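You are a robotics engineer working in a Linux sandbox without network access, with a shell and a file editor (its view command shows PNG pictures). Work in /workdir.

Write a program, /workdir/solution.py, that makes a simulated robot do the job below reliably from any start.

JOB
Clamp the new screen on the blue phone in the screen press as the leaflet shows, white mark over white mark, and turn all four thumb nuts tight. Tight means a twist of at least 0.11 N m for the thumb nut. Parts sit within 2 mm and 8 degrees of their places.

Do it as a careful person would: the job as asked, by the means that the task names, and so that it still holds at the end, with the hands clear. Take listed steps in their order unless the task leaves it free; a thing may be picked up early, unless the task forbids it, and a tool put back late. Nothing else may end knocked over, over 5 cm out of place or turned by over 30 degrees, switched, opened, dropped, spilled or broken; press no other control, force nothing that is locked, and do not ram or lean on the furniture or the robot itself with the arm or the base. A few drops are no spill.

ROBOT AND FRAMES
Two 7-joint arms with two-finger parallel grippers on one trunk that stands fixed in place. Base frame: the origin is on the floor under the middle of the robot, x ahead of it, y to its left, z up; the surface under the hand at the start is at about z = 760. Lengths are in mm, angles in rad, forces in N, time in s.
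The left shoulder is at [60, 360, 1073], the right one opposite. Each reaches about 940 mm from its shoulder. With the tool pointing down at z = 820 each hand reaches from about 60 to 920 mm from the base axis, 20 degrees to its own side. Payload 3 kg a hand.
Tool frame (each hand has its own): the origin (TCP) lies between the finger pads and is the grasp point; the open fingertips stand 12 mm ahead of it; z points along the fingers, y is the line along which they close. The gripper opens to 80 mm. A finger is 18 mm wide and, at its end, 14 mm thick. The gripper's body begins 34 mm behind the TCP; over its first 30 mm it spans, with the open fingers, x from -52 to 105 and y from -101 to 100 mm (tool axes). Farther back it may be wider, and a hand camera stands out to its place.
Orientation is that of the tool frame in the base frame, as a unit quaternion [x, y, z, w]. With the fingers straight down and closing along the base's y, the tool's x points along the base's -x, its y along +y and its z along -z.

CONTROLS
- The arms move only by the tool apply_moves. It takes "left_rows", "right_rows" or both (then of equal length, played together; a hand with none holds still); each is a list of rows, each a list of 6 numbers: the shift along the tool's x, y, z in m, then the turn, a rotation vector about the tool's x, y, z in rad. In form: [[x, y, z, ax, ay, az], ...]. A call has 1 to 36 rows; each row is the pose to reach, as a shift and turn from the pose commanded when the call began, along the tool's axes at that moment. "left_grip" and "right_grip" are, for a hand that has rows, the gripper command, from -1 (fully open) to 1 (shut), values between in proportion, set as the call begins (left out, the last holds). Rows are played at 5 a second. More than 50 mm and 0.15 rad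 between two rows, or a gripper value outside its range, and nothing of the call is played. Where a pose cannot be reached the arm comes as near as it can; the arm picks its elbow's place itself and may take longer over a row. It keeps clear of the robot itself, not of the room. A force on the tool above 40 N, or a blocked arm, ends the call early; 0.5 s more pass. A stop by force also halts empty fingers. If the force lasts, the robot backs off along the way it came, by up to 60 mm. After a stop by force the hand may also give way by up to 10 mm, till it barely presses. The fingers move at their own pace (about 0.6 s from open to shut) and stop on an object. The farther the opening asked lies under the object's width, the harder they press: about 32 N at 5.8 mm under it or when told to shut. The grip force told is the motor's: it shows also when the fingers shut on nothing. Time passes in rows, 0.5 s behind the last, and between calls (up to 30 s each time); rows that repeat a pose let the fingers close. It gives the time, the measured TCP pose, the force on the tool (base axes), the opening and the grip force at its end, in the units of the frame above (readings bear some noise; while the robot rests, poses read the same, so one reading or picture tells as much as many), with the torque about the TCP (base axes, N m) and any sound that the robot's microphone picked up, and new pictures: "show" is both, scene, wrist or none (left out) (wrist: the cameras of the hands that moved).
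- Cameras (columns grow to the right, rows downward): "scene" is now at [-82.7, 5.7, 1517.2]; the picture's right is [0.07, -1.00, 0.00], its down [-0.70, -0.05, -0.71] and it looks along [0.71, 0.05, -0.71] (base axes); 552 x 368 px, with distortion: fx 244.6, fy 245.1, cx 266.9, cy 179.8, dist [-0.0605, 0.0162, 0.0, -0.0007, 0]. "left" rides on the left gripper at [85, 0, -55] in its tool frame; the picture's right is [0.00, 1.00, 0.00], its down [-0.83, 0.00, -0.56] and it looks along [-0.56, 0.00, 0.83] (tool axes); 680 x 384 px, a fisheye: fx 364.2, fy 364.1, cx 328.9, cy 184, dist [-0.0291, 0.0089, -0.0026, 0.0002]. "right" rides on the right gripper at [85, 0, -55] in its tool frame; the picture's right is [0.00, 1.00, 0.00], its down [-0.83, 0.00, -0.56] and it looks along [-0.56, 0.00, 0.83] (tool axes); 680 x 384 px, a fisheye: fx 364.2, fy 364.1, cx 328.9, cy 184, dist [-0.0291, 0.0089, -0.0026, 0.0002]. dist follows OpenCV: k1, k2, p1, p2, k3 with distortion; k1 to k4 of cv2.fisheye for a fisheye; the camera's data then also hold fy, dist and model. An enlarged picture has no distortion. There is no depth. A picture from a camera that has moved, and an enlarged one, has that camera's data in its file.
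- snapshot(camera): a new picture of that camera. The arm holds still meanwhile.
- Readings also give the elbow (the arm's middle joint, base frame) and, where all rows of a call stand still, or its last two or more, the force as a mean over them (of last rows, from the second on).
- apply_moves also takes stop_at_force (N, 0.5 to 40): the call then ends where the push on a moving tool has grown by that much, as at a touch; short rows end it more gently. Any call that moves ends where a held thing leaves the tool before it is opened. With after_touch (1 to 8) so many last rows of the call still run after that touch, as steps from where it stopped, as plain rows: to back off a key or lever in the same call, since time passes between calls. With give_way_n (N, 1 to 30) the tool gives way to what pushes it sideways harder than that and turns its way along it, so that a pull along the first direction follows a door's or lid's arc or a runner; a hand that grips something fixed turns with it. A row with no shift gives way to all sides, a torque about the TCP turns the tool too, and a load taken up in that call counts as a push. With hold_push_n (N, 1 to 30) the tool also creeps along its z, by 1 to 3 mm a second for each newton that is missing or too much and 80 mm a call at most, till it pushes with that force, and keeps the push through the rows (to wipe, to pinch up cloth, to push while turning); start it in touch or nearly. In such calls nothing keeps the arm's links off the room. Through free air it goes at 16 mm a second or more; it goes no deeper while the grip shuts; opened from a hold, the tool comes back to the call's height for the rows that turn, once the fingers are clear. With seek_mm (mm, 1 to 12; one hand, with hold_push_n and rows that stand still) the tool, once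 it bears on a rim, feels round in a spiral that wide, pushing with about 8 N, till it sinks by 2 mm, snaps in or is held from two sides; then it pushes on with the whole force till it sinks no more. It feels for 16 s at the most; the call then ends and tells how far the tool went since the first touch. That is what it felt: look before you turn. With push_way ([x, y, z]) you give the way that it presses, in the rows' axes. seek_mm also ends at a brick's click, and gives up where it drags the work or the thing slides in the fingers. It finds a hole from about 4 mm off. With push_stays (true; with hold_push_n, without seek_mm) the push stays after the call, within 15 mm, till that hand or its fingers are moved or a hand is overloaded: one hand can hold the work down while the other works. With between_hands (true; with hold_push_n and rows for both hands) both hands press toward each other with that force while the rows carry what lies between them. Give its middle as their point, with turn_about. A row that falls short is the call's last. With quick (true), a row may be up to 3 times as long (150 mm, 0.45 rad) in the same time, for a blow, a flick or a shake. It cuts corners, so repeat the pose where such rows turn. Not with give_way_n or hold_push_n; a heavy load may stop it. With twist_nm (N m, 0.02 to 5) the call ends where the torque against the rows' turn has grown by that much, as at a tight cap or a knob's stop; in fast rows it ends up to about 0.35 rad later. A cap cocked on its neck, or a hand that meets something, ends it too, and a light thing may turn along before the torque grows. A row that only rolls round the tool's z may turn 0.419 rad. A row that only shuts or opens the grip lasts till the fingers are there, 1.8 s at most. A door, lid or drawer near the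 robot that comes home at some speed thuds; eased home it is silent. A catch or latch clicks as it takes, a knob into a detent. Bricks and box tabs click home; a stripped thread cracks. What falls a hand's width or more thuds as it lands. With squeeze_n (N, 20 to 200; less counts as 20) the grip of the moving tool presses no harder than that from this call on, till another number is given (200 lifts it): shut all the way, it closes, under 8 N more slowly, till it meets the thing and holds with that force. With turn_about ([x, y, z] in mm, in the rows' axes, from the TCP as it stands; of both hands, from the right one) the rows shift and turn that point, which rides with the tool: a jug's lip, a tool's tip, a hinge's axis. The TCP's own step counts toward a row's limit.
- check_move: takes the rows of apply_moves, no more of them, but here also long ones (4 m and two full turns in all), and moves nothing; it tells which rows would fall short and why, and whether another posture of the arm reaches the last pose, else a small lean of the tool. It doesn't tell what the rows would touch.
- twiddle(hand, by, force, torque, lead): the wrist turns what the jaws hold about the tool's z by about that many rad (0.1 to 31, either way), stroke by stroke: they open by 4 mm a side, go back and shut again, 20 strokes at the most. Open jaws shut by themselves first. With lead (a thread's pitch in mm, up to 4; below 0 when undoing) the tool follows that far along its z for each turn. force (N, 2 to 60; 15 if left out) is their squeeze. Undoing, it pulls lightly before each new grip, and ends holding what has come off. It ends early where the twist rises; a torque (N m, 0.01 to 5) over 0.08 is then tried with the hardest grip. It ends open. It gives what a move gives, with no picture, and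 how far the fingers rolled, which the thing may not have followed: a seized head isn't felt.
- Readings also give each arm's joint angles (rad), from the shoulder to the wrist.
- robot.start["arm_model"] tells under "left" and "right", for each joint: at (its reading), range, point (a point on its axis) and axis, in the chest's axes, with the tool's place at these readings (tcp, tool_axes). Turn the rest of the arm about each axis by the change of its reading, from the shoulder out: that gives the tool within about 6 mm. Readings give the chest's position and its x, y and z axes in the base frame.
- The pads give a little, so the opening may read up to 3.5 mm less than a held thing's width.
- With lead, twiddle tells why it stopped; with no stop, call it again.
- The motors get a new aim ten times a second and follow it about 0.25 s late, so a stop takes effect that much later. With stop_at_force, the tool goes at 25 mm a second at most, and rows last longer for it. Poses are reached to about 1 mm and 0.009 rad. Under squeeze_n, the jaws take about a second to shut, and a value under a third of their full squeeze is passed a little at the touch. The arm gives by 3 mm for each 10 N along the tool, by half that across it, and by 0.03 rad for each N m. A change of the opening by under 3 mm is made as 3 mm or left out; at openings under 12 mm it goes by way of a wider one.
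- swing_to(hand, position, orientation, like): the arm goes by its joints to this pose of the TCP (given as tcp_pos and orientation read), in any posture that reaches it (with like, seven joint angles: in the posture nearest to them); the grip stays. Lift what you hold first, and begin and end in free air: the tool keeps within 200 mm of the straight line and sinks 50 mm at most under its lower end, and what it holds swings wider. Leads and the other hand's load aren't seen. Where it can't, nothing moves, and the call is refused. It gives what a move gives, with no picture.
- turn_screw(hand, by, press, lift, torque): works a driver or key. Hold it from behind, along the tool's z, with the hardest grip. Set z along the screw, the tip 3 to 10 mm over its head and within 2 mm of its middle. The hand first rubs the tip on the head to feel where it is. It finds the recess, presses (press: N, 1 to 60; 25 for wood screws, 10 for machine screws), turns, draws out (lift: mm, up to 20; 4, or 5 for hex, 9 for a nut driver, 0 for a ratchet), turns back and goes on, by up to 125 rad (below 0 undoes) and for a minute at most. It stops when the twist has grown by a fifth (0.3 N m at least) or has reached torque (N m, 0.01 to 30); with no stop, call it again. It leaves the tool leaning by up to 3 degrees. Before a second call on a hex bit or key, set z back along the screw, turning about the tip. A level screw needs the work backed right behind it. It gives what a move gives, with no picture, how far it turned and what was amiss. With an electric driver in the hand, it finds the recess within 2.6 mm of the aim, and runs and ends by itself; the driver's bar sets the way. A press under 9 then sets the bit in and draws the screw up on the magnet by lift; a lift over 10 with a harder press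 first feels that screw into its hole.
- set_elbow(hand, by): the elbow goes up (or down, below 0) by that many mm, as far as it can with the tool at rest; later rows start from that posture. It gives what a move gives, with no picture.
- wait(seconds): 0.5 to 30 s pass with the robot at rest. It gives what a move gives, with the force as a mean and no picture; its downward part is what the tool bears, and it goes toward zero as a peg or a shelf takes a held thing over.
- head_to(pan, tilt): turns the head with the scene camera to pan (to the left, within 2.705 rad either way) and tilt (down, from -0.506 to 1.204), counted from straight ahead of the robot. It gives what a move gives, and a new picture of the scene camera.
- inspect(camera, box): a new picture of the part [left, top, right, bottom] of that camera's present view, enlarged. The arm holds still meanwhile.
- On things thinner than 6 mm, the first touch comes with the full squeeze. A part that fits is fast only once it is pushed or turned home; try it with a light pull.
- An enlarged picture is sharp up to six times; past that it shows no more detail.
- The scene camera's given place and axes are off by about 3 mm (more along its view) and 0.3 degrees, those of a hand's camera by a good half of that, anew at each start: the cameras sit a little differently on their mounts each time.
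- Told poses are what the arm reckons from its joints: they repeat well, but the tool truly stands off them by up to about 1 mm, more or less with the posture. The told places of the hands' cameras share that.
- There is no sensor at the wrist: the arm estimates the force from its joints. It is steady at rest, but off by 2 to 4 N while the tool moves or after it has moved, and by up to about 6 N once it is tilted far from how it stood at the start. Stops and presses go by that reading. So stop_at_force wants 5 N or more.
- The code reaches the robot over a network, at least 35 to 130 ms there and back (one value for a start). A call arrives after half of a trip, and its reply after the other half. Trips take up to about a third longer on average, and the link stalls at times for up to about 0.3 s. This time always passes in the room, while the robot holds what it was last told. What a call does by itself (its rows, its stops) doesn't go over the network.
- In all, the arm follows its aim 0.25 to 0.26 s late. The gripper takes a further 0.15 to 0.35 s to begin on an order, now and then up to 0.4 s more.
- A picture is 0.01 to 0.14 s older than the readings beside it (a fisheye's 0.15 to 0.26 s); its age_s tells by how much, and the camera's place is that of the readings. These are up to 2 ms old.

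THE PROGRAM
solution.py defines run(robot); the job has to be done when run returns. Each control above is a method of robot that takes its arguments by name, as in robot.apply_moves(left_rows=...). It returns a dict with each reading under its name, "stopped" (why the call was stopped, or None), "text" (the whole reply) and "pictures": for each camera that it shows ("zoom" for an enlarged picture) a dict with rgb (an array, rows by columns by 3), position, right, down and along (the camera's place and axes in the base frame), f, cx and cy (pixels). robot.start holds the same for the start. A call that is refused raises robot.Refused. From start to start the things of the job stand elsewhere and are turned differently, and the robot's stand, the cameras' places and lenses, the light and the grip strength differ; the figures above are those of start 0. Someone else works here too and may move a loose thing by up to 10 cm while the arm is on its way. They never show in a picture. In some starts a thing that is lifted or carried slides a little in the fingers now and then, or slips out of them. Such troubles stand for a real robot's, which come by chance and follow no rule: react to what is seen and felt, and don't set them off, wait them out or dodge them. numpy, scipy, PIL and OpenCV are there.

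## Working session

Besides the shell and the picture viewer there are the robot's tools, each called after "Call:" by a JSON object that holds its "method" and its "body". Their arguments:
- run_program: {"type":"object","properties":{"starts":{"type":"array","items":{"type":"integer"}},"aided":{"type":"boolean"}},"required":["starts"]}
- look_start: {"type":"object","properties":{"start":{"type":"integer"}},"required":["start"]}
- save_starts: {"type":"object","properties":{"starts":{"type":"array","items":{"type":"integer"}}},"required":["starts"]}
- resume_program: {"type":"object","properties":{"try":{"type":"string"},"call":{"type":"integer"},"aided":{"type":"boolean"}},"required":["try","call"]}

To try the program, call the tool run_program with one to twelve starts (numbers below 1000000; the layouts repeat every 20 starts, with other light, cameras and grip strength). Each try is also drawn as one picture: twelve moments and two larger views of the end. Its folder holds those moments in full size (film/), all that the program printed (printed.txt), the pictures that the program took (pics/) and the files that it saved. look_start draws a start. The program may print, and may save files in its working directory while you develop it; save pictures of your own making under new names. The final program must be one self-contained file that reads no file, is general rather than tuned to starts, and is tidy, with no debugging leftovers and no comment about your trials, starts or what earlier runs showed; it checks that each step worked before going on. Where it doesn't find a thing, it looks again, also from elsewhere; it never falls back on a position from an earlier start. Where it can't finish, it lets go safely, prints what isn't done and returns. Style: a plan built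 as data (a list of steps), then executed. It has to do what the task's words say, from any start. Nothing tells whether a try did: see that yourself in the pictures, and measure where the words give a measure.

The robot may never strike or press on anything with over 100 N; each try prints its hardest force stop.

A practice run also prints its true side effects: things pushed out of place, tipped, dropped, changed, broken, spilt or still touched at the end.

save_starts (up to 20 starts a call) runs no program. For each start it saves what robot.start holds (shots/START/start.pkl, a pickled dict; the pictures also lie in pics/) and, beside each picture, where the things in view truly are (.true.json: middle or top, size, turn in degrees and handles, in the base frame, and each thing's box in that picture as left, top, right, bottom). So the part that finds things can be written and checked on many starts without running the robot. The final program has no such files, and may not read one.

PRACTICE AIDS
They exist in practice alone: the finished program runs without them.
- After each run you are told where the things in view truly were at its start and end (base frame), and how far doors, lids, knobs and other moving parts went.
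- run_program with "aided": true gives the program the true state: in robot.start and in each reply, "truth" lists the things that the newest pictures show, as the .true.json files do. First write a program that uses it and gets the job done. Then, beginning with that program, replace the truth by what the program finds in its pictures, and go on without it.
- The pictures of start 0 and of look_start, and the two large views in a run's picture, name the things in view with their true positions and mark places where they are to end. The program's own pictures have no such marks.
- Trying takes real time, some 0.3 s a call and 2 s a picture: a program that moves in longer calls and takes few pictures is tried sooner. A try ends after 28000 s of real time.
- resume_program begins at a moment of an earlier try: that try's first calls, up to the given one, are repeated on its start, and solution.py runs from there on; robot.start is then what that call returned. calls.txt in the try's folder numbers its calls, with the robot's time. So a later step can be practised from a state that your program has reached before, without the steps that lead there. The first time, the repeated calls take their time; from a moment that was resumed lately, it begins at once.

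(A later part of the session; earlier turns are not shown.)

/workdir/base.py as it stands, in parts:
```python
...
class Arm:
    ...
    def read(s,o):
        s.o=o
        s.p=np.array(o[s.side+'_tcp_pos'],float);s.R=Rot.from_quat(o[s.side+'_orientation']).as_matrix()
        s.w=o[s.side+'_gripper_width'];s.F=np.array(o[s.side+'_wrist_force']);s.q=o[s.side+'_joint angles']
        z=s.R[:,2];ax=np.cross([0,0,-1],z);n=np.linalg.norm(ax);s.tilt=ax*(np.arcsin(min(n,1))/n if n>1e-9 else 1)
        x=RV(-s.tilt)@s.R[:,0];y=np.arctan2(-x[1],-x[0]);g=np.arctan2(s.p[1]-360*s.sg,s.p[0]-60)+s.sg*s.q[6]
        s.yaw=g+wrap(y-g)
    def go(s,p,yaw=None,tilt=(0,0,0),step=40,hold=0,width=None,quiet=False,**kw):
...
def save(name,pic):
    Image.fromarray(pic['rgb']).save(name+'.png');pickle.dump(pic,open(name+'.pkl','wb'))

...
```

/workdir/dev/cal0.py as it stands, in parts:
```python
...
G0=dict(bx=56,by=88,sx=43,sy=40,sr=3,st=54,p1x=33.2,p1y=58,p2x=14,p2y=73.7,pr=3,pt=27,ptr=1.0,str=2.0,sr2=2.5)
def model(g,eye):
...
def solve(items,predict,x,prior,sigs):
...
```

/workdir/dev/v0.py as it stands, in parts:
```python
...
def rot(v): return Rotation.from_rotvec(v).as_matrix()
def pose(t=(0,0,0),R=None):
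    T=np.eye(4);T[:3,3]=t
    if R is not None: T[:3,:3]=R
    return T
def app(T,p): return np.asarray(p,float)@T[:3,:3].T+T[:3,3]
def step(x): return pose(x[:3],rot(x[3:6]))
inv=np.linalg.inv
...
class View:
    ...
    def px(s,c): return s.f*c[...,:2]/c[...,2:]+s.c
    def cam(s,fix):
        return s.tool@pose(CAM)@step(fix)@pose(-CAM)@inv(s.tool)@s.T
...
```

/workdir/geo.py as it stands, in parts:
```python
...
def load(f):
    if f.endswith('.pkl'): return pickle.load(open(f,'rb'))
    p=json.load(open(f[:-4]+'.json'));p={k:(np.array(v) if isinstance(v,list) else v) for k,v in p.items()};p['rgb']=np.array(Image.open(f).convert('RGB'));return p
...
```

View /workdir/pics/a.png

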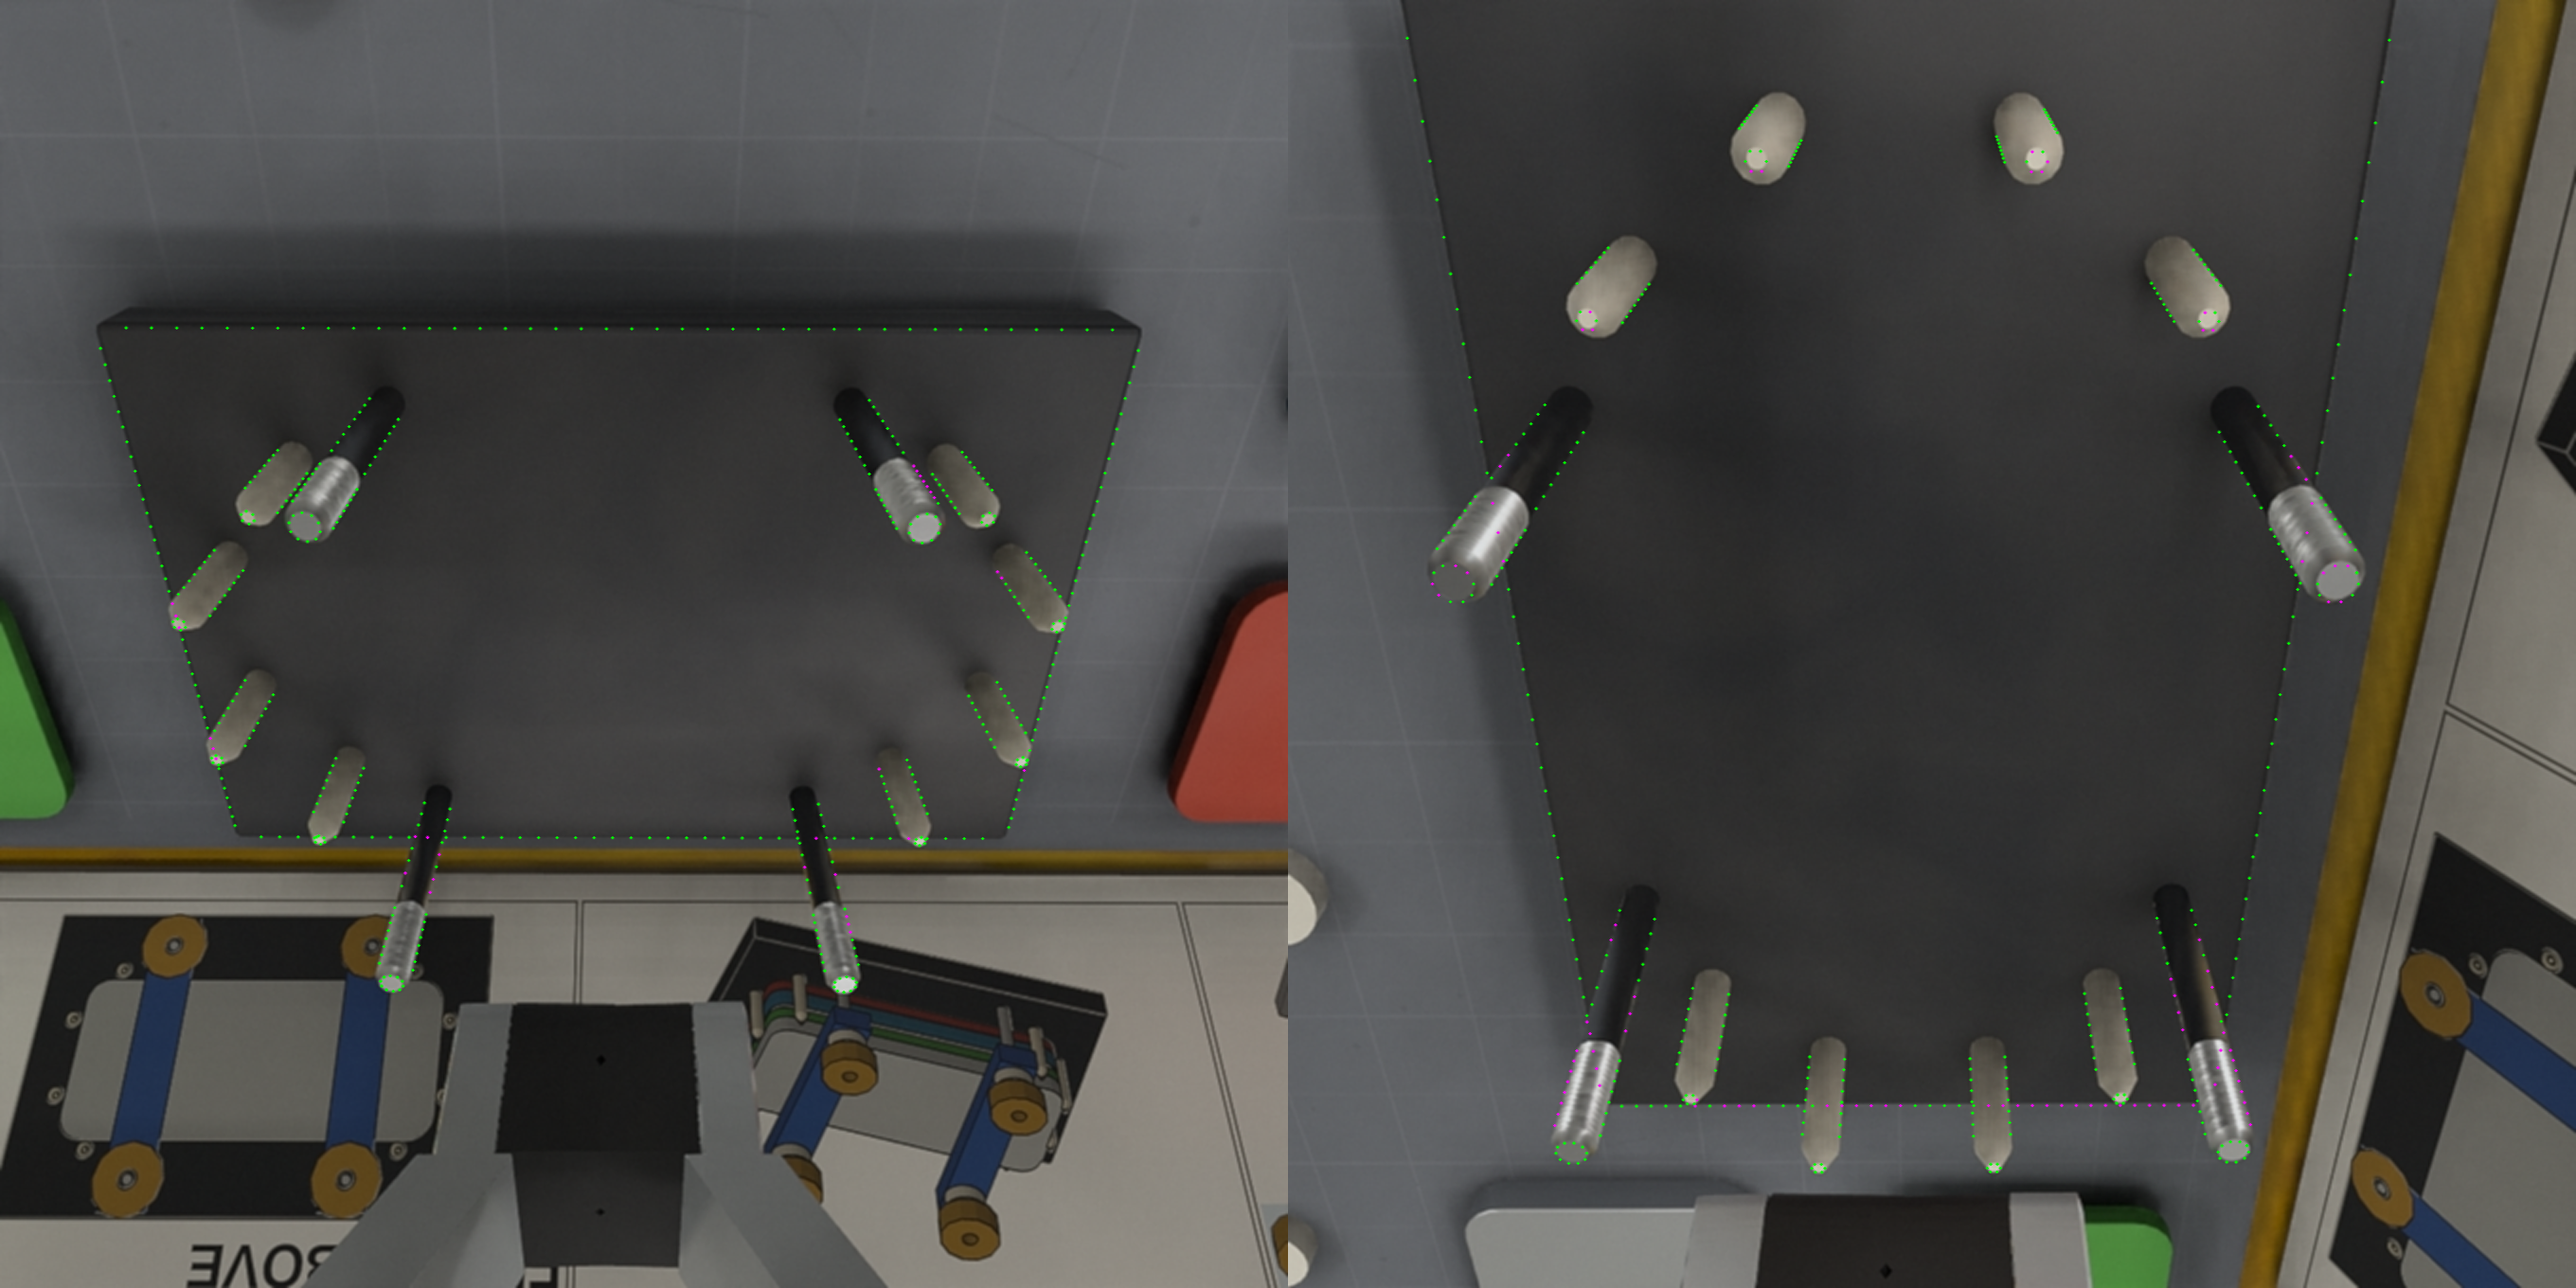

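```bash
cd /workdir; cat > dev/cal1.py <<'EOF'
import sys;sys.path.insert(0,'dev')
from cal0 import *
G=dict(G0,bx=55.6,by=87.6,p1x=33,p2y=73.5,pr=3.05,sr2=2.82)
def one(v,P,x):
    def predict(x):
        M=inv(v.cam(x[:6]))@pose(P);E=model(G,inv(M)[:3,3]);return [(app(M,E[:,:3]),E[:,3:]@M[:3,:3].T)]
    x,obs=solve([v],predict,x,np.r_[[5]*3,[.05]*3],[10,10,8,6,4,3,2,2,1.5,1.5,1.5]);o=obs[0];ok=(abs(o[2])<1)&(o[3]>.3)
    C=v.cam(x)
    # error of the point under the TCP, base frame
    D=C@inv(v.T);pt=v.tool[:3,3]
    return x,ok.mean(),np.sqrt(np.mean(o[2][ok]**2)),app(D,pt)-pt
for s in(0,5,6,7):
    T=pickle.load(open(f'runs/011_start{s}/truth.pk','rb'));ph=[t for t in T if 'phone' in t['name']][0]['centre'];P=np.array([ph[0]+62,ph[1]-195,782.])
    for side in('left','right'):
        for k in range(3):
            v=View(pickle.load(open(f'runs/011_start{s}/c_{side}{k}.pkl','rb')))
            x,ok,rms,e=one(v,P,np.zeros(6));print(s,side,k,x[:3],x[3:]*1000,round(ok,2),round(rms,2),e)
import glob
for k in range(7):
    p=pickle.load(open(f'runs/005_start2/p{k}.pkl','rb'))
    if 'tcp' not in p: print(p.keys());break
    v=View(p);x,ok,rms,e=one(v,np.array([567,-10,782.]),np.zeros(6));print(k,p['tcp'],x[:3],x[3:]*1000,round(ok,2),round(rms,2),e)
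EOF
time python dev/cal1.py; cat runs/011_start5/printed.txt | cut -c1-200 | head -40
```

```text
0 left 0 [ 2.78 -2.57 -3.33] [-24.5    2.13   9.64] 0.31 0.53 [-2.87 -2.03  3.18]
0 left 1 [-0.59  2.91  0.75] [-1.65 -1.26  0.49] 0.76 0.29 [ 2.96 -0.65 -0.63]
0 left 2 [-0.74  2.06  1.02] [-0.12 -1.55  0.66] 0.92 0.38 [-0.54 -2.11 -0.89]
0 right 0 [-0.28  0.15  0.99] [ 0.44 -0.51 -0.44] 0.94 0.34 [ 0.32  0.17 -0.95]
0 right 1 [ 0.46 -0.32  0.61] [-1.15 -1.38 -3.48] 0.8 0.34 [-0.03 -0.39 -0.5 ]
0 right 2 [0.11 0.02 0.9 ] [-2.56 -2.14 -3.94] 0.91 0.37 [-0.08 -0.49 -0.72]
5 left 0 [ 1.16 -0.03 -2.21] [-2.62 -2.89 -1.76] 0.89 0.45 [-0.99  0.26  2.46]
5 left 1 [ 0.77  0.37 -2.13] [-0.5  -3.25  0.04] 0.73 0.34 [0.39 0.59 2.4 ]
5 left 2 [ 0.9   1.37 -2.15] [ 1.58 -4.91  0.39] 0.89 0.41 [ 0.79 -1.16  2.56]
5 right 0 [ 4.27 -0.3  -5.42] [-1.81 -3.65  4.66] 0.93 0.42 [-4.07 -0.62  5.72]
5 right 1 [ 4.21 -0.42 -5.24] [-1.02 -4.61  2.65] 0.8 0.38 [ 0.56 -3.95  5.64]
5 right 2 [ 4.52 -0.59 -5.51] [-1.59 -3.97  3.09] 0.9 0.37 [4.37 0.16 5.84]
6 left 0 [-0.41  0.13 -0.38] [ 1.11 -0.54  1.52] 0.94 0.35 [ 0.44 -0.06  0.42]
6 left 1 [ 0.48  0.33 -0.71] [ 1.05 -3.42  1.42] 0.76 0.28 [0.15 0.29 1.  ]
6 left 2 [-0.12 -0.13 -0.35] [-0.21 -3.   -0.43] 0.85 0.35 [-0.29  0.04  0.61]
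6 right 0 [2.33 1.3  0.96] [ 0.68 -1.32  4.49] 0.93 0.37 [-2.26  0.89 -0.85]
6 right 1 [2.47 1.06 0.48] [-4.42 -2.02  2.13] 0.82 0.38 [-1.12 -2.36 -0.32]
6 right 2 [2.09 1.   0.38] [-5.52 -4.67  1.52] 0.89 0.4 [ 1.65 -1.42  0.03]
7 left 0 [ 0.81  2.21 -3.13] [ 1.43 -0.31 -1.16] 0.84 0.35 [-0.78  2.22  3.17]
7 left 1 [ 0.94  2.68 -3.36] [ 2.04 -3.71 -0.53] 0.77 0.31 [2.61 0.72 3.68]
7 left 2 [ 1.36  3.07 -3.22] [ 2.48 -4.09 -0.35] 0.91 0.38 [ 1.52 -2.77  3.58]
7 right 0 [-0.36  2.34  0.26] [ 0.69 -1.56 -2.3 ] 0.85 0.35 [ 0.46  2.49 -0.12]
7 right 1 [0.44 1.72 0.25] [-2.33 -2.2  -4.34] 0.79 0.35 [-2.22 -0.32 -0.08]
7 right 2 [0.73 2.21 0.13] [-4.41 -4.54 -5.04] 0.91 0.39 [ 0.07 -2.92  0.24]
left go [ 485.  310. 1010.] err [-0.8 -0.4  0. ] ang -5.0 [-1.41 -2.91] F [ 1.2 -0.6  0.9] w 80.0 0.0 
right go [ 485. -130. 1010.] err [-0.3  0.2  0.1] ang -3.0 [ 2.31 -2.91] F [1.4 0.  0. ] w 80.0 0.1 
T 11.345658302307129 3.5
left go [605.  90. 905.] err [-0.6  0.1 -0.2] ang 3.0 [1.99 4.  ] F [-0.7  0.6 -0.3] w 0.0 27.9 
left go [616.99 102.   905.  ] err [-0.09 -0.3  -0.2 ] ang 2.0 [ 1.42 -1.41] F [-0.9  1.   0.1] w 0.0 27.9 
left go [628.88  91.69 905.  ] err [0.42 0.31 0.  ] ang -2.0 [ 2.27 -3.85] F [-1.   0.6 -0.3] w 0.0 27.7 
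left go [617.  90. 803.] err [ 0.5 -0.3 -0.4] ang 2.0 [-2.83  2.82] F [0.  1.6 0.3] w 0.0 28.1 
left go [617.  90. 788.] err [ 0.1 -0.1  6.2] ang 1.0 [-2.83  2.82] F [0.  0.5 2.2] w 0.0 28.4 stopped in row 8 (left hand): the force on the tool changed by as much as was asked; the commanded pose n
left go [617.1  89.9 793.2] err [-0.1 -0.2  0.9] ang -2.0 [ 1.41 -1.41] F [-0.6  1.5  3.7] w 0.0 28.0 
left go [617.09  89.87 792.34] err [-0.09 -0.17  1.66] ang -2.0 [ 1.41 -1.41] F [-1.4  1.8  5.5] w 0.0 28.4 
left go [617.  90. 900.] err [-0.3  0.1 -0.8] ang 0.0 [ 0.01 -5.66] F [-0.4  1.  -0.1] w 79.9 0.1 
left go [455. 420. 950.] err [-0.6  0.2 -0.2] ang 3.0 [ 0.01 -4.  ] F [ 0.2  0.6 -0.4] w 79.9 0.1 
right go [605.  90. 905.] err [0.1 0.6 0.8] ang 0.0 [4. 0.] F [ 0.4 -1.1  0.8] w 0.0 25.7 
right go [616.99  78.   905.  ] err [0.11 0.1  0.8 ] ang 0.0 [-1.41 -4.24] F [2.4 0.9 1.8] w 0.0 25.2 
right go [628.88  88.31 905.  ] err [0.12 0.39 1.2 ] ang -1.0 [-2.    0.14] F [1.2 0.2 1.6] w 0.0 24.6 
right go [617.  90. 803.] err [0.3 0.4 0.1] ang -5.0 [-0.01 -2.83] F [2.  0.3 2. ] w 0.0 25.5 
right go [617.  90. 788.] err [0.9 0.1 6.1] ang -5.0 [-0.01 -2.83] F [ 2.5 -1.3  2.3] w 0.0 25.8 stopped in row 8 (right hand): the force on the tool changed by as much as was asked; the commanded pos
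right go [617.9  90.1 793.1] err [0.  0.  0.9] ang 0.0 [-0.01 -2.83] F [ 2.7 -1.2  4.2] w 0.0 25.4 
right go [617.9   90.1  792.24] err [0.   0.   1.66] ang 0.0 [-0.01 -2.83] F [ 1.9 -2.   6. ] w 0.0 25.3 
right go [617.  90. 900.] err [-0.3 -0.3 -1.5] ang -1.0 [1.43 7.07] F [ 2.4 -0.1  0.8] w 79.7 0.1 
right go [ 455. -240.  950.] err [ 1.1 -0.4 -0.9] ang -1.0 [2. 0.] F [ 2.1 -0.7  1. ] w 79.7 0.1 
T 65.49019718170166 48.8
T 134.80563378334045 113.1Traceback (most recent call last):
  File "/workdir/dev/cal1.py", line 22, in <module>
    v=View(p);x,ok,rms,e=one(v,np.array([567,-10,782.]),np.zeros(6));print(k,p['tcp'],x[:3],x[3:]*1000,round(ok,2),round(rms,2),e)
  File "/workdir/dev/v0.py", line 17, in __init__
    s.tool=pose(p['tcp'],p['R']) if 'tcp' in p else None
                         ~^^^^^
KeyError: 'R'

real	0m3.693s
user	0m3.764s
sys	0m0.085s
```

```bash
cd /workdir; cat > dev/cal2.py <<'EOF'
import sys;sys.path.insert(0,'dev')
from cal0 import *
G=dict(G0,bx=55.6,by=87.6,p1x=33,p2y=73.5,pr=3.05,sr2=2.82)
out={}
for s in(0,5,6,7):
    T=pickle.load(open(f'runs/011_start{s}/truth.pk','rb'));ph=[t for t in T if 'phone' in t['name']][0]['centre'];P=np.array([ph[0]+62,ph[1]-195,782.])
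    for side in('left','right'):
        V=[View(pickle.load(open(f'runs/011_start{s}/c_{side}{k}.pkl','rb'))) for k in range(3)]
        def predict(x):
            B=pose(P+[x[6],x[7],0],rot(x[8:11]));o=[]
            for v in V:
                M=inv(v.cam(x[:6]))@B;E=model(G,inv(M)[:3,3]);o.append((app(M,E[:,:3]),E[:,3:]@M[:3,:3].T))
            return o
        x,obs=solve(V,predict,np.zeros(11),np.r_[[3]*3,[.005]*3,2,2,.002,.002,.02],[14,14,10,10,8,6,4,3,2,2,1.5,1.5])
        print(s,side,x[:3],x[3:6]*1000,x[6:8],x[8:]*1000,[round(float(np.mean((abs(o[2])<1)&(o[3]>.3))),2) for o in obs],[round(float(np.median(abs(o[2]))),2) for o in obs]);out[s,side]=x[:6]
pickle.dump(out,open('dev/fix.pk','wb'))
def ortho(v,fix,c,z,h,s=0.1):
    a=np.arange(-h[0],h[0]+1e-6,s);b=np.arange(-h[1],h[1]+1e-6,s)
    X=np.stack(np.broadcast_arrays(c[0]+b[:,None],c[1]+a[None,:],z),-1);q=v.px(app(inv(v.cam(fix)),X)).astype(np.float32)
    im=cv2.remap(v.rgb,q[...,0],q[...,1],cv2.INTER_CUBIC)
    im=(255*(im/255.)**.7).astype(np.uint8)
    for k in range(0,im.shape[1],50): im[::6,k]=(255,0,255)
    for k in range(0,im.shape[0],50): im[k,::6]=(255,0,255)
    return im
L=lambda n:View(pickle.load(open(f'runs/011_start0/{n}.pkl','rb')))
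Image.fromarray(np.vstack([ortho(L('o_phone1_0'),out[0,'left'],(655,235),773,(75,35)),ortho(L('o_screen2_0'),out[0,'left'],(569,235),776.5,(75,35))])).save('pics/a.png')
EOF
time python dev/cal2.py
```

```text
0 left [-1.69  2.49  0.8 ] [-1.36  0.68 -2.33] [-0.24 -1.03] [-0.69  0.18  1.97] [0.92, 0.72, 0.82] [0.33, 0.69, 0.32]
0 right [-0.05  0.03  0.84] [-1.62 -1.4  -0.92] [-0.1   0.41] [-0.15 -0.33 -2.41] [0.85, 0.82, 0.89] [0.3, 0.4, 0.35]
5 left [ 1.06  0.69 -2.14] [-0.31 -3.91 -1.  ] [0.36 0.2 ] [-1.59 -0.97  0.67] [0.89, 0.72, 0.9] [0.41, 0.26, 0.36]
5 right [ 4.39 -0.7  -5.38] [-1.77 -4.24  1.15] [-0.03 -0.11] [ 0.26 -0.33  2.21] [0.9, 0.8, 0.91] [0.36, 0.39, 0.32]
6 left [-0.03 -0.07 -0.36] [ 0.44 -2.5  -0.65] [0.05 0.08] [ 1.15 -0.61  1.03] [0.9, 0.6, 0.88] [0.29, 0.75, 0.34]
6 right [1.88 1.03 0.56] [-1.15 -1.27  0.65] [0.47 0.49] [ 0.3  -2.29  1.24] [0.81, 0.84, 0.79] [0.29, 0.28, 0.34]
7 left [ 1.01  2.57 -3.25] [ 1.61 -1.92 -0.91] [0.05 0.32] [-0.2  -1.81  0.41] [0.81, 0.75, 0.92] [0.3, 0.28, 0.27]
7 right [-0.02  2.59  0.22] [-1.13 -2.46 -1.22] [-0.31  0.56] [ 0.87 -1.4  -3.19] [0.78, 0.8, 0.87] [0.34, 0.27, 0.33]
real	0m6.535s
user	0m6.450s
sys	0m0.208s
```

View /workdir/pics/a.png

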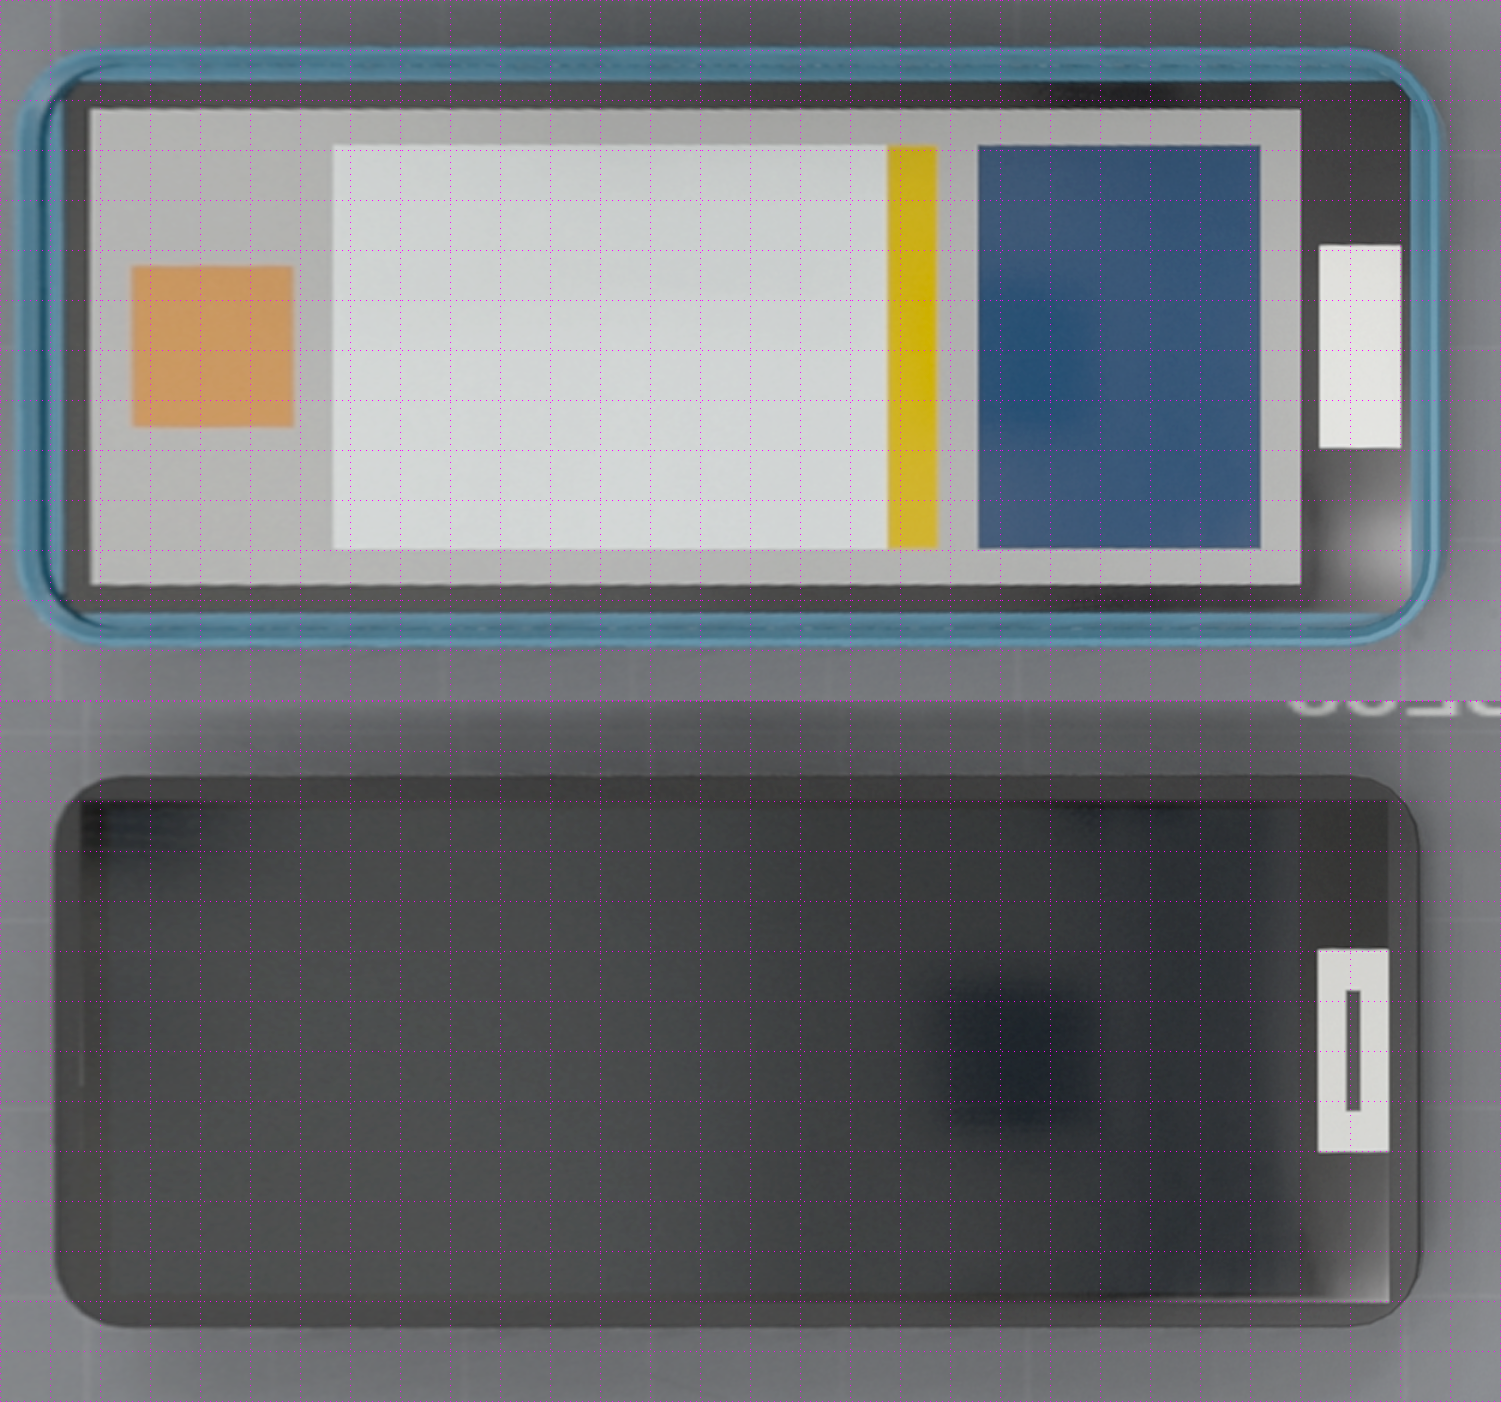

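```bash
cd /workdir; cat > dev/cal3.py <<'EOF'
import sys;sys.path.insert(0,'dev')
from cal0 import *
G=dict(G0,bx=55.6,by=87.6,p1x=33,p2y=73.5,pr=3.05,sr2=2.82)
F=pickle.load(open('dev/fix.pk','rb'))
for s in(0,5,6,7):
    T=pickle.load(open(f'runs/011_start{s}/truth.pk','rb'));ph=[t for t in T if 'phone' in t['name']][0]['centre'];P=np.array([ph[0]+62,ph[1]-195,782.])
    for side in('left','right'):
        for k in range(3):
            p=pickle.load(open(f'runs/011_start{s}/c_{side}{k}.pkl','rb'));v=View(p)
            def predict(x):
                M=inv(v.cam(F[s,side]))@pose(P)@step(x);E=model(G,inv(M)[:3,3]);return [(app(M,E[:,:3]),E[:,3:]@M[:3,:3].T)]
            x,obs=solve([v],predict,np.zeros(6),np.r_[[5]*3,[.05]*3],[8,6,4,3,2,2,1.5,1.5,1.5]);o=obs[0]
            print(s,side,k,x[:3],x[3:]*1000,round(float(np.median(abs(o[2]))),2),app(inv(v.tool),v.T[:3,3]),p.get('age_s'),v.c,round(v.f),v.rgb.shape)
print(p['position'],p['right'].tolist())
EOF
time python dev/cal3.py; head -12 runs/011_start0/printed.txt | cut -c1-150; head -30 runs/011_start0/calls.txt | cut -c1-200
```

```text
0 left 0 [-0.25 -1.07  0.19] [-0.26  0.88  0.63] 0.25 [ 85.33  -0.55 -54.79] 0.196 [333.1 381.1] 536 (680, 680, 3)
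0 left 1 [-0.2  -0.77 -0.24] [1.93 0.27 2.83] 0.17 [ 84.23   0.17 -54.84] 0.173 [336.9 430.6] 723 (680, 680, 3)
0 left 2 [-0.43 -1.   -0.  ] [-0.94 -2.39  2.98] 0.26 [ 84.83   0.56 -54.92] 0.192 [317.5 393.1] 531 (680, 680, 3)
0 right 0 [-0.07  0.29  0.24] [ 2.06 -0.9   0.48] 0.24 [ 84.88   0.15 -54.04] 0.211 [340.7 384.1] 530 (680, 680, 3)
0 right 1 [-0.19  0.52 -0.22] [ 0.03  0.48 -2.56] 0.19 [ 85.22   0.21 -53.82] 0.24 [330.2 432.1] 723 (680, 680, 3)
0 right 2 [ 0.04  0.46 -0.01] [ 0.84 -0.86 -3.02] 0.25 [ 85.04   0.18 -54.09] 0.22 [357.3 392.2] 531 (680, 680, 3)
5 left 0 [0.28 0.22 0.03] [-2.31 -1.02 -0.76] 0.35 [ 85.02   0.55 -54.46] 0.234 [342.8 380. ] 535 (680, 680, 3)
5 left 1 [0.38 0.17 0.08] [-0.66  0.18  1.04] 0.24 [ 85.48   0.32 -55.08] 0.25 [342.1 430.5] 722 (680, 680, 3)
5 left 2 [ 0.31  0.26 -0.11] [-1.74 -1.25  1.39] 0.34 [ 85.35  -0.72 -54.65] 0.253 [319.8 390.4] 532 (680, 680, 3)
5 right 0 [-0.01 -0.06  0.02] [-0.06 -0.59  3.52] 0.3 [ 85.1    0.12 -54.5 ] 0.201 [345.1 383.8] 534 (680, 680, 3)
5 right 1 [-0.01 -0.25  0.09] [-0.38  0.74  1.51] 0.27 [ 85.08   0.07 -54.18] 0.214 [338.2 430.6] 723 (680, 680, 3)
5 right 2 [-0.2 -0.1 -0.1] [-0.15  0.3   1.94] 0.28 [ 84.8    0.39 -54.09] 0.197 [360.7 394.3] 532 (680, 680, 3)
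6 left 0 [-0.03  0.12  0.18] [ 0.66 -1.98  2.17] 0.22 [ 85.29  -0.46 -55.07] 0.179 [340.8 383.5] 534 (680, 680, 3)
6 left 1 [-0.09 -0.35 -0.44] [ 0.91 -0.61  2.07] 0.23 [ 84.48  -0.3  -54.78] 0.163 [338.2 432.1] 726 (680, 680, 3)
6 left 2 [ 0.17  0.06 -0.04] [ 0.71 -0.4   0.22] 0.22 [ 85.03   0.79 -55.21] 0.18 [318.5 393.3] 533 (680, 680, 3)
6 right 0 [0.45 0.43 0.39] [1.83 0.09 3.84] 0.23 [ 85.1   -0.15 -54.5 ] 0.205 [341.8 385.1] 528 (680, 680, 3)
6 right 1 [ 0.47  0.46 -0.15] [-0.79 -3.26  1.48] 0.21 [ 84.98  -0.14 -54.18] 0.176 [334.3 432.1] 725 (680, 680, 3)
6 right 2 [ 0.49  0.61 -0.51] [ 3.84 -4.01  0.91] 0.26 [ 85.09   0.26 -54.18] 0.182 [361.8 394.3] 530 (680, 680, 3)
7 left 0 [0.09 0.31 0.28] [-0.16 -1.62 -0.25] 0.25 [ 85.02   0.08 -54.96] 0.204 [345.1 381.9] 534 (680, 680, 3)
7 left 1 [ 0.01  0.39 -0.29] [ 1.78 -0.45  0.38] 0.19 [ 85.75  -0.24 -54.76] 0.19 [350.1 430.7] 721 (680, 680, 3)
7 left 2 [ 0.01  0.29 -0.18] [-0.56 -2.25  0.59] 0.21 [ 85.46  -0.85 -54.67] 0.22 [322.9 394.1] 533 (680, 680, 3)
7 right 0 [-0.18  0.47  0.12] [ 1.82 -0.89 -1.07] 0.24 [ 85.18  -0.17 -54.11] 0.189 [342.9 387.9] 529 (680, 680, 3)
7 right 1 [-0.35  0.51  0.06] [ 0.26 -1.15 -3.13] 0.2 [ 85.1    0.05 -54.08] 0.195 [331.6 433.7] 726 (680, 680, 3)
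7 right 2 [-0.28  0.63 -0.28] [ 2.91 -2.53 -3.83] 0.25 [ 84.96  -0.33 -54.14] 0.182 [360.7 391.4] 534 (680, 680, 3)
[663.8 125.6 959.8] [-0.1452, -0.9894, -0.0056]
left go [ 585.  260. 1010.] err [-0.6  0.4 -0.1] ang 2.0 [-2.31  1.04] F [-3.7 -0.6 -0.7] w 80.0 0.1 
right go [ 585. -180. 1010.] err [-0.6  0.4 -0.1] ang -1.0 [ 2.01 -0.93] F [-0.9  0.  -1.6] w 80.0 0.1 
T 10.714929342269897 3.2
left go [705.  40. 905.] err [-0.3 -0.8 -0.2] ang 1.0 [-4.01  6.  ] F [-2.7 -0.9  0.4] w 0.0 24.5 
left go [716.99  52.   905.  ] err [-0.29  0.3   0.1 ] ang 2.0 [ 4.25 -4.24] F [-1.9 -1.6  0.6] w 0.0 24.7 
left go [728.88  41.69 905.  ] err [ 0.42  0.21 -0.2 ] ang -4.0 [ 2.13 -1.86] F [-3.6  0.4 -0.1] w 0.0 24.8 
left go [717.  40. 803.] err [-0.3 -0.5  0. ] ang -3.0 [-1.41 -1.41] F [-3.4  0.1  1.5] w 0.0 24.6 
left go [717.  40. 788.] err [0.2 0.  6.1] ang -4.0 [-1.42 -1.41] F [-5.9 -0.6  2.3] w 0.0 25.1 stopped in row 8 (left hand): the force on the tool ch
left go [717.2  40.  793.1] err [0.  0.  0.8] ang 0.0 [-1.42 -1.41] F [-5.6 -0.7  3.9] w 0.0 25.2 
left go [717.2   40.   792.22] err [-0.1   0.    1.58] ang -1.0 [-1.42 -1.41] F [-6.6 -0.2  6.1] w 0.0 24.6 
left go [717.  40. 900.] err [ 0.  -0.4 -0.7] ang -1.0 [-1.41  4.25] F [-3.9  1.7 -0.4] w 79.8 0.0 
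left go [555. 370. 950.] err [-1.2 -1.   0.2] ang 5.0 [-1.99 -2.01] F [-3.1  1.1  1. ] w 79.8 0.1 
1 0.1 s inspect
2 0.2 s inspect
3 0.4 s inspect
4 1.9 s apply_moves
5 3.2 s apply_moves
6 3.3 s inspect
7 3.6 s snapshot
8 3.8 s inspect
9 4.1 s snapshot
10 6.4 s apply_moves
11 6.5 s inspect
12 9.9 s apply_moves
13 9.9 s inspect
14 13.2 s apply_moves
15 13.2 s inspect
16 16.4 s apply_moves
17 18.5 s apply_moves
18 19.7 s apply_moves
19 20.8 s apply_moves
20 21.9 s apply_moves
21 24.9 s apply_moves
22 27.2 s apply_moves
23 27.2 s inspect
24 30.7 s apply_moves
25 30.7 s inspect
26 34.0 s apply_moves
27 34.1 s inspect
28 37.3 s apply_moves
29 39.5 s apply_moves
30 40.7 s apply_moves
real	0m2.731s
user	0m2.826s
sys	0m0.100s
```

```bash
cd /workdir; cp solution.py dev/collect011.py; cat base.py > solution.py; cat >> solution.py <<'EOF'
def run(robot):
    L=Arm(robot,'left');A=Arm(robot,'right');P=np.array([617,-10,0.])
    def rep(tag,o,side='right'):
        s=''
        if side+'_tcp_pos' in o:
            A.read(o);s=f"t {o['clock']} p {A.p} yaw {A.yaw*1000:.1f} tilt {A.tilt[:2]*1000} q {A.q}"
        if side in o.get('pictures',{}):
            c=o['pictures'][side];s+=f" cam {A.R.T@(c['position']-A.p)} right {(A.R.T@c['right'])*1000} world {c['position']} {c['right']*1000}"
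        print(tag,s)
    print(robot.start['pictures']['right']['position'],robot.start['pictures']['right']['right'].tolist(),robot.start['pictures']['right']['down'].tolist())
    for yaw in (0,1.57,3.0):
        rep('go',A.go(P+[0,0,905],yaw,hold=1,width=0,quiet=True))
        o=robot.snapshot(camera='right');rep('snap',o)
        for k in range(3): rep('wait',robot.wait(seconds=0.5))
        rep('snap',robot.snapshot(camera='right'))
        rep('hold',robot.apply_moves(right_rows=[[0]*6]*2,show='wrist'))
        rep('wait',robot.wait(seconds=2))
    print(o.keys(),o['text'])
    for rows in ([[0.1,0,0,0,0,0]],[[0.1,0,0,0,0,0],[0.6,0,0,0,0,0]],[[0,0,0,0,0,-1.5]],[[0,0,0,0,0,1.5]]):
        o=robot.check_move(right_rows=rows);print({k:v for k,v in o.items()})
    o=robot.head_to(pan=0,tilt=0.9);print(o.keys());save('head',o['pictures']['scene'])
    L.go([330,600,950],0);A.go([330,-600,950],0)
    save('park',robot.snapshot(camera='scene')['pictures']['scene'])
EOF
```

```text
(no output)
```

Call:
{"method": "run_program", "body": {"starts": [6]}}

```text
start 6: the program ran to its end; ended at 40 s after 32 calls; force stops 0; side effects: none; picture: runs/012_start6/film.png
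truly, at the start (base frame, mm): bed pad middle [641.0, 185.0, 775.0], turned -90.0 degrees; screenless phone middle [555.0, 185.0, 771.0], turned -90.0 degrees; new screen middle [469.0, 185.0, 775.0], turned -90.0 degrees; cushion pad middle [641.0, -205.0, 775.0], turned -90.0 degrees; press plate middle [555.0, -205.0, 770.0], turned -90.0 degrees; clamp bar middle [616.0, 317.0, 771.0], turned 100.0 degrees; clamp bar middle [458.0, -263.0, 771.0], turned -91.0 degrees; thick washer middle [538.0, -32.0, 769.0], turned 6.0 degrees; thick washer middle [426.0, -185.0, 769.0], turned -169.0 degrees; thick washer middle [406.0, 64.0, 763.0], turned 52.0 degrees; thick washer middle [567.0, -320.0, 769.0], turned 163.0 degrees; thumb nut middle [409.0, 149.0, 768.0], turned 6.0 degrees; thumb nut middle [414.0, -141.0, 770.0], turned 94.0 degrees; thumb nut middle [430.0, -223.0, 773.0], turned 172.0 degrees; thumb nut middle [478.0, -44.0, 773.0], turned 87.0 degrees; screen press middle [617.0, -10.0, 801.0], turned -90.0 degrees
truly, at the end (base frame, mm): bed pad middle [641.0, 185.0, 775.0], turned -90.0 degrees; screenless phone middle [555.0, 185.0, 771.0], turned -90.0 degrees; new screen middle [469.0, 185.0, 775.0], turned -90.0 degrees; cushion pad middle [641.0, -205.0, 775.0], turned -90.0 degrees; press plate middle [555.0, -205.0, 770.0], turned -90.0 degrees; clamp bar middle [616.0, 317.0, 771.0], turned 100.0 degrees; clamp bar middle [458.0, -263.0, 771.0], turned -91.0 degrees; thick washer middle [538.0, -32.0, 769.0], turned 6.0 degrees; thick washer middle [426.0, -185.0, 769.0], turned -169.0 degrees; thick washer middle [406.0, 64.0, 763.0], turned 52.0 degrees; thick washer middle [567.0, -320.0, 769.0], turned 163.0 degrees; thumb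 nut middle [409.0, 149.0, 768.0], turned 6.0 degrees; thumb nut middle [414.0, -141.0, 770.0], turned 94.0 degrees; thumb nut middle [430.0, -223.0, 773.0], turned 172.0 degrees; thumb nut middle [478.0, -44.0, 773.0], turned 87.0 degrees; picture frame strut middle [625.0, -676.0, 798.0], turned to 0.0 degrees (shut -88.0, open 0.0)
truly, parts that move: picture frame strut turns from -88 (shut) to 0 (open) degrees: 0 at the start, 0 to 0 on the way, 0 at the end
rld [617.5 -95.  959.1] [-1000.      0.2    -4.5]
wait t 19.9 p [617.6 -10.  904.8] yaw 1570.8 tilt [ 2.83 -2.83] q [0.112, 0.585, 0.508, 1.77, -0.358, 0.876, -0.789]
go t 22.9 p [617.3 -10.7 905.4] yaw 2999.4 tilt [-2.42 -5.85] q [-0.082, 0.667, 0.744, 1.758, -0.553, 0.934, -2.107]
snap  cam [ 84.72  -0.38 -54.08] right [  1.52 999.97   1.38] world [700.9 -22.2 960. ] [-140.2 -990.1    0.2]
wait t 24.1 p [617.2 -10.6 905.5] yaw 2997.4 tilt [-2.43 -5.84] q [-0.082, 0.667, 0.744, 1.758, -0.553, 0.934, -2.105]
wait t 25.2 p [617.2 -10.6 905.5] yaw 2997.4 tilt [-2.43 -5.84] q [-0.082, 0.667, 0.744, 1.758, -0.553, 0.934, -2.105]
wait t 26.3 p [617.2 -10.6 905.5] yaw 2997.4 tilt [-2.43 -5.84] q [-0.082, 0.667, 0.744, 1.758, -0.553, 0.934, -2.105]
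snap  cam [ 84.85  -0.36 -53.98] right [   2.21 1000.06    1.38] world [700.9 -22.3 960. ] [-141.5 -990.     0.2]
hold t 27.4 p [617.2 -10.6 905.5] yaw 2997.4 tilt [-2.43 -5.84] q [-0.082, 0.667, 0.744, 1.758, -0.553, 0.934, -2.105] cam [ 84.85  -0.36 -53.98] right [   2.21 1000.06    1.38] world [700.9 -22.3 960. ] [-141.5 -990.     0.2]
wait t 30.0 p [617.2 -10.6 905.5] yaw 2997.4 tilt [-2.43 -5.84] q [-0.082, 0.667, 0.744, 1.758, -0.553, 0.934, -2.105]
dict_keys(['stopped', 'text', 'taken', 'pictures']) taken
{'stopped': None, 'text': 'every row is in reach', 'every row is in reach': '', 'pictures': {}}
{'stopped': None, 'text': 'right hand would fall short: row 2 (row 2: the arm is stretched; short by 417.0 mm and 0.0 rad; no clear posture reaches the last pose from here)', 'right hand would fall short': 'row 2 (row 2: the arm is stretched; short by 417.0 mm and 0.0 rad; no clear posture reaches the last pose from here)', 'pictures': {}}
{'stopped': None, 'text': 'every row is in reach', 'every row is in reach': '', 'pictures': {}}
{'stopped': None, 'text': 'every row is in reach', 'every row is in reach': '', 'pictures': {}}
dict_keys(['stopped', 'text', 'clock', 'left_tcp_pos', 'left_orientation', 'left_wrist_force', 'left_moment', 'left_gripper_width', 'left_grasp_force', 'left_joint angles', 'left_elbow', 'right_tcp_pos', 'right_orientation', 'right_wrist_force', 'right_moment', 'right_gripper_width', 'right_grasp_force', 'right_joint angles', 'right_elbow', 'chest position', 'chest axes', 'head pan, tilt', 'pictures'])
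left go [330. 600. 950.] err [-0.3 -0.2  0.3] ang -2.0 [-4. -2.] F [0.4 1.1 0.3] w 80.0 0.1 
right go [ 330. -600.  950.] err [-0.2 -0.4  0.4] ang -4.0 [-0.01 -4.  ] F [0.3 1.5 0. ] w 0.0 17.4
```

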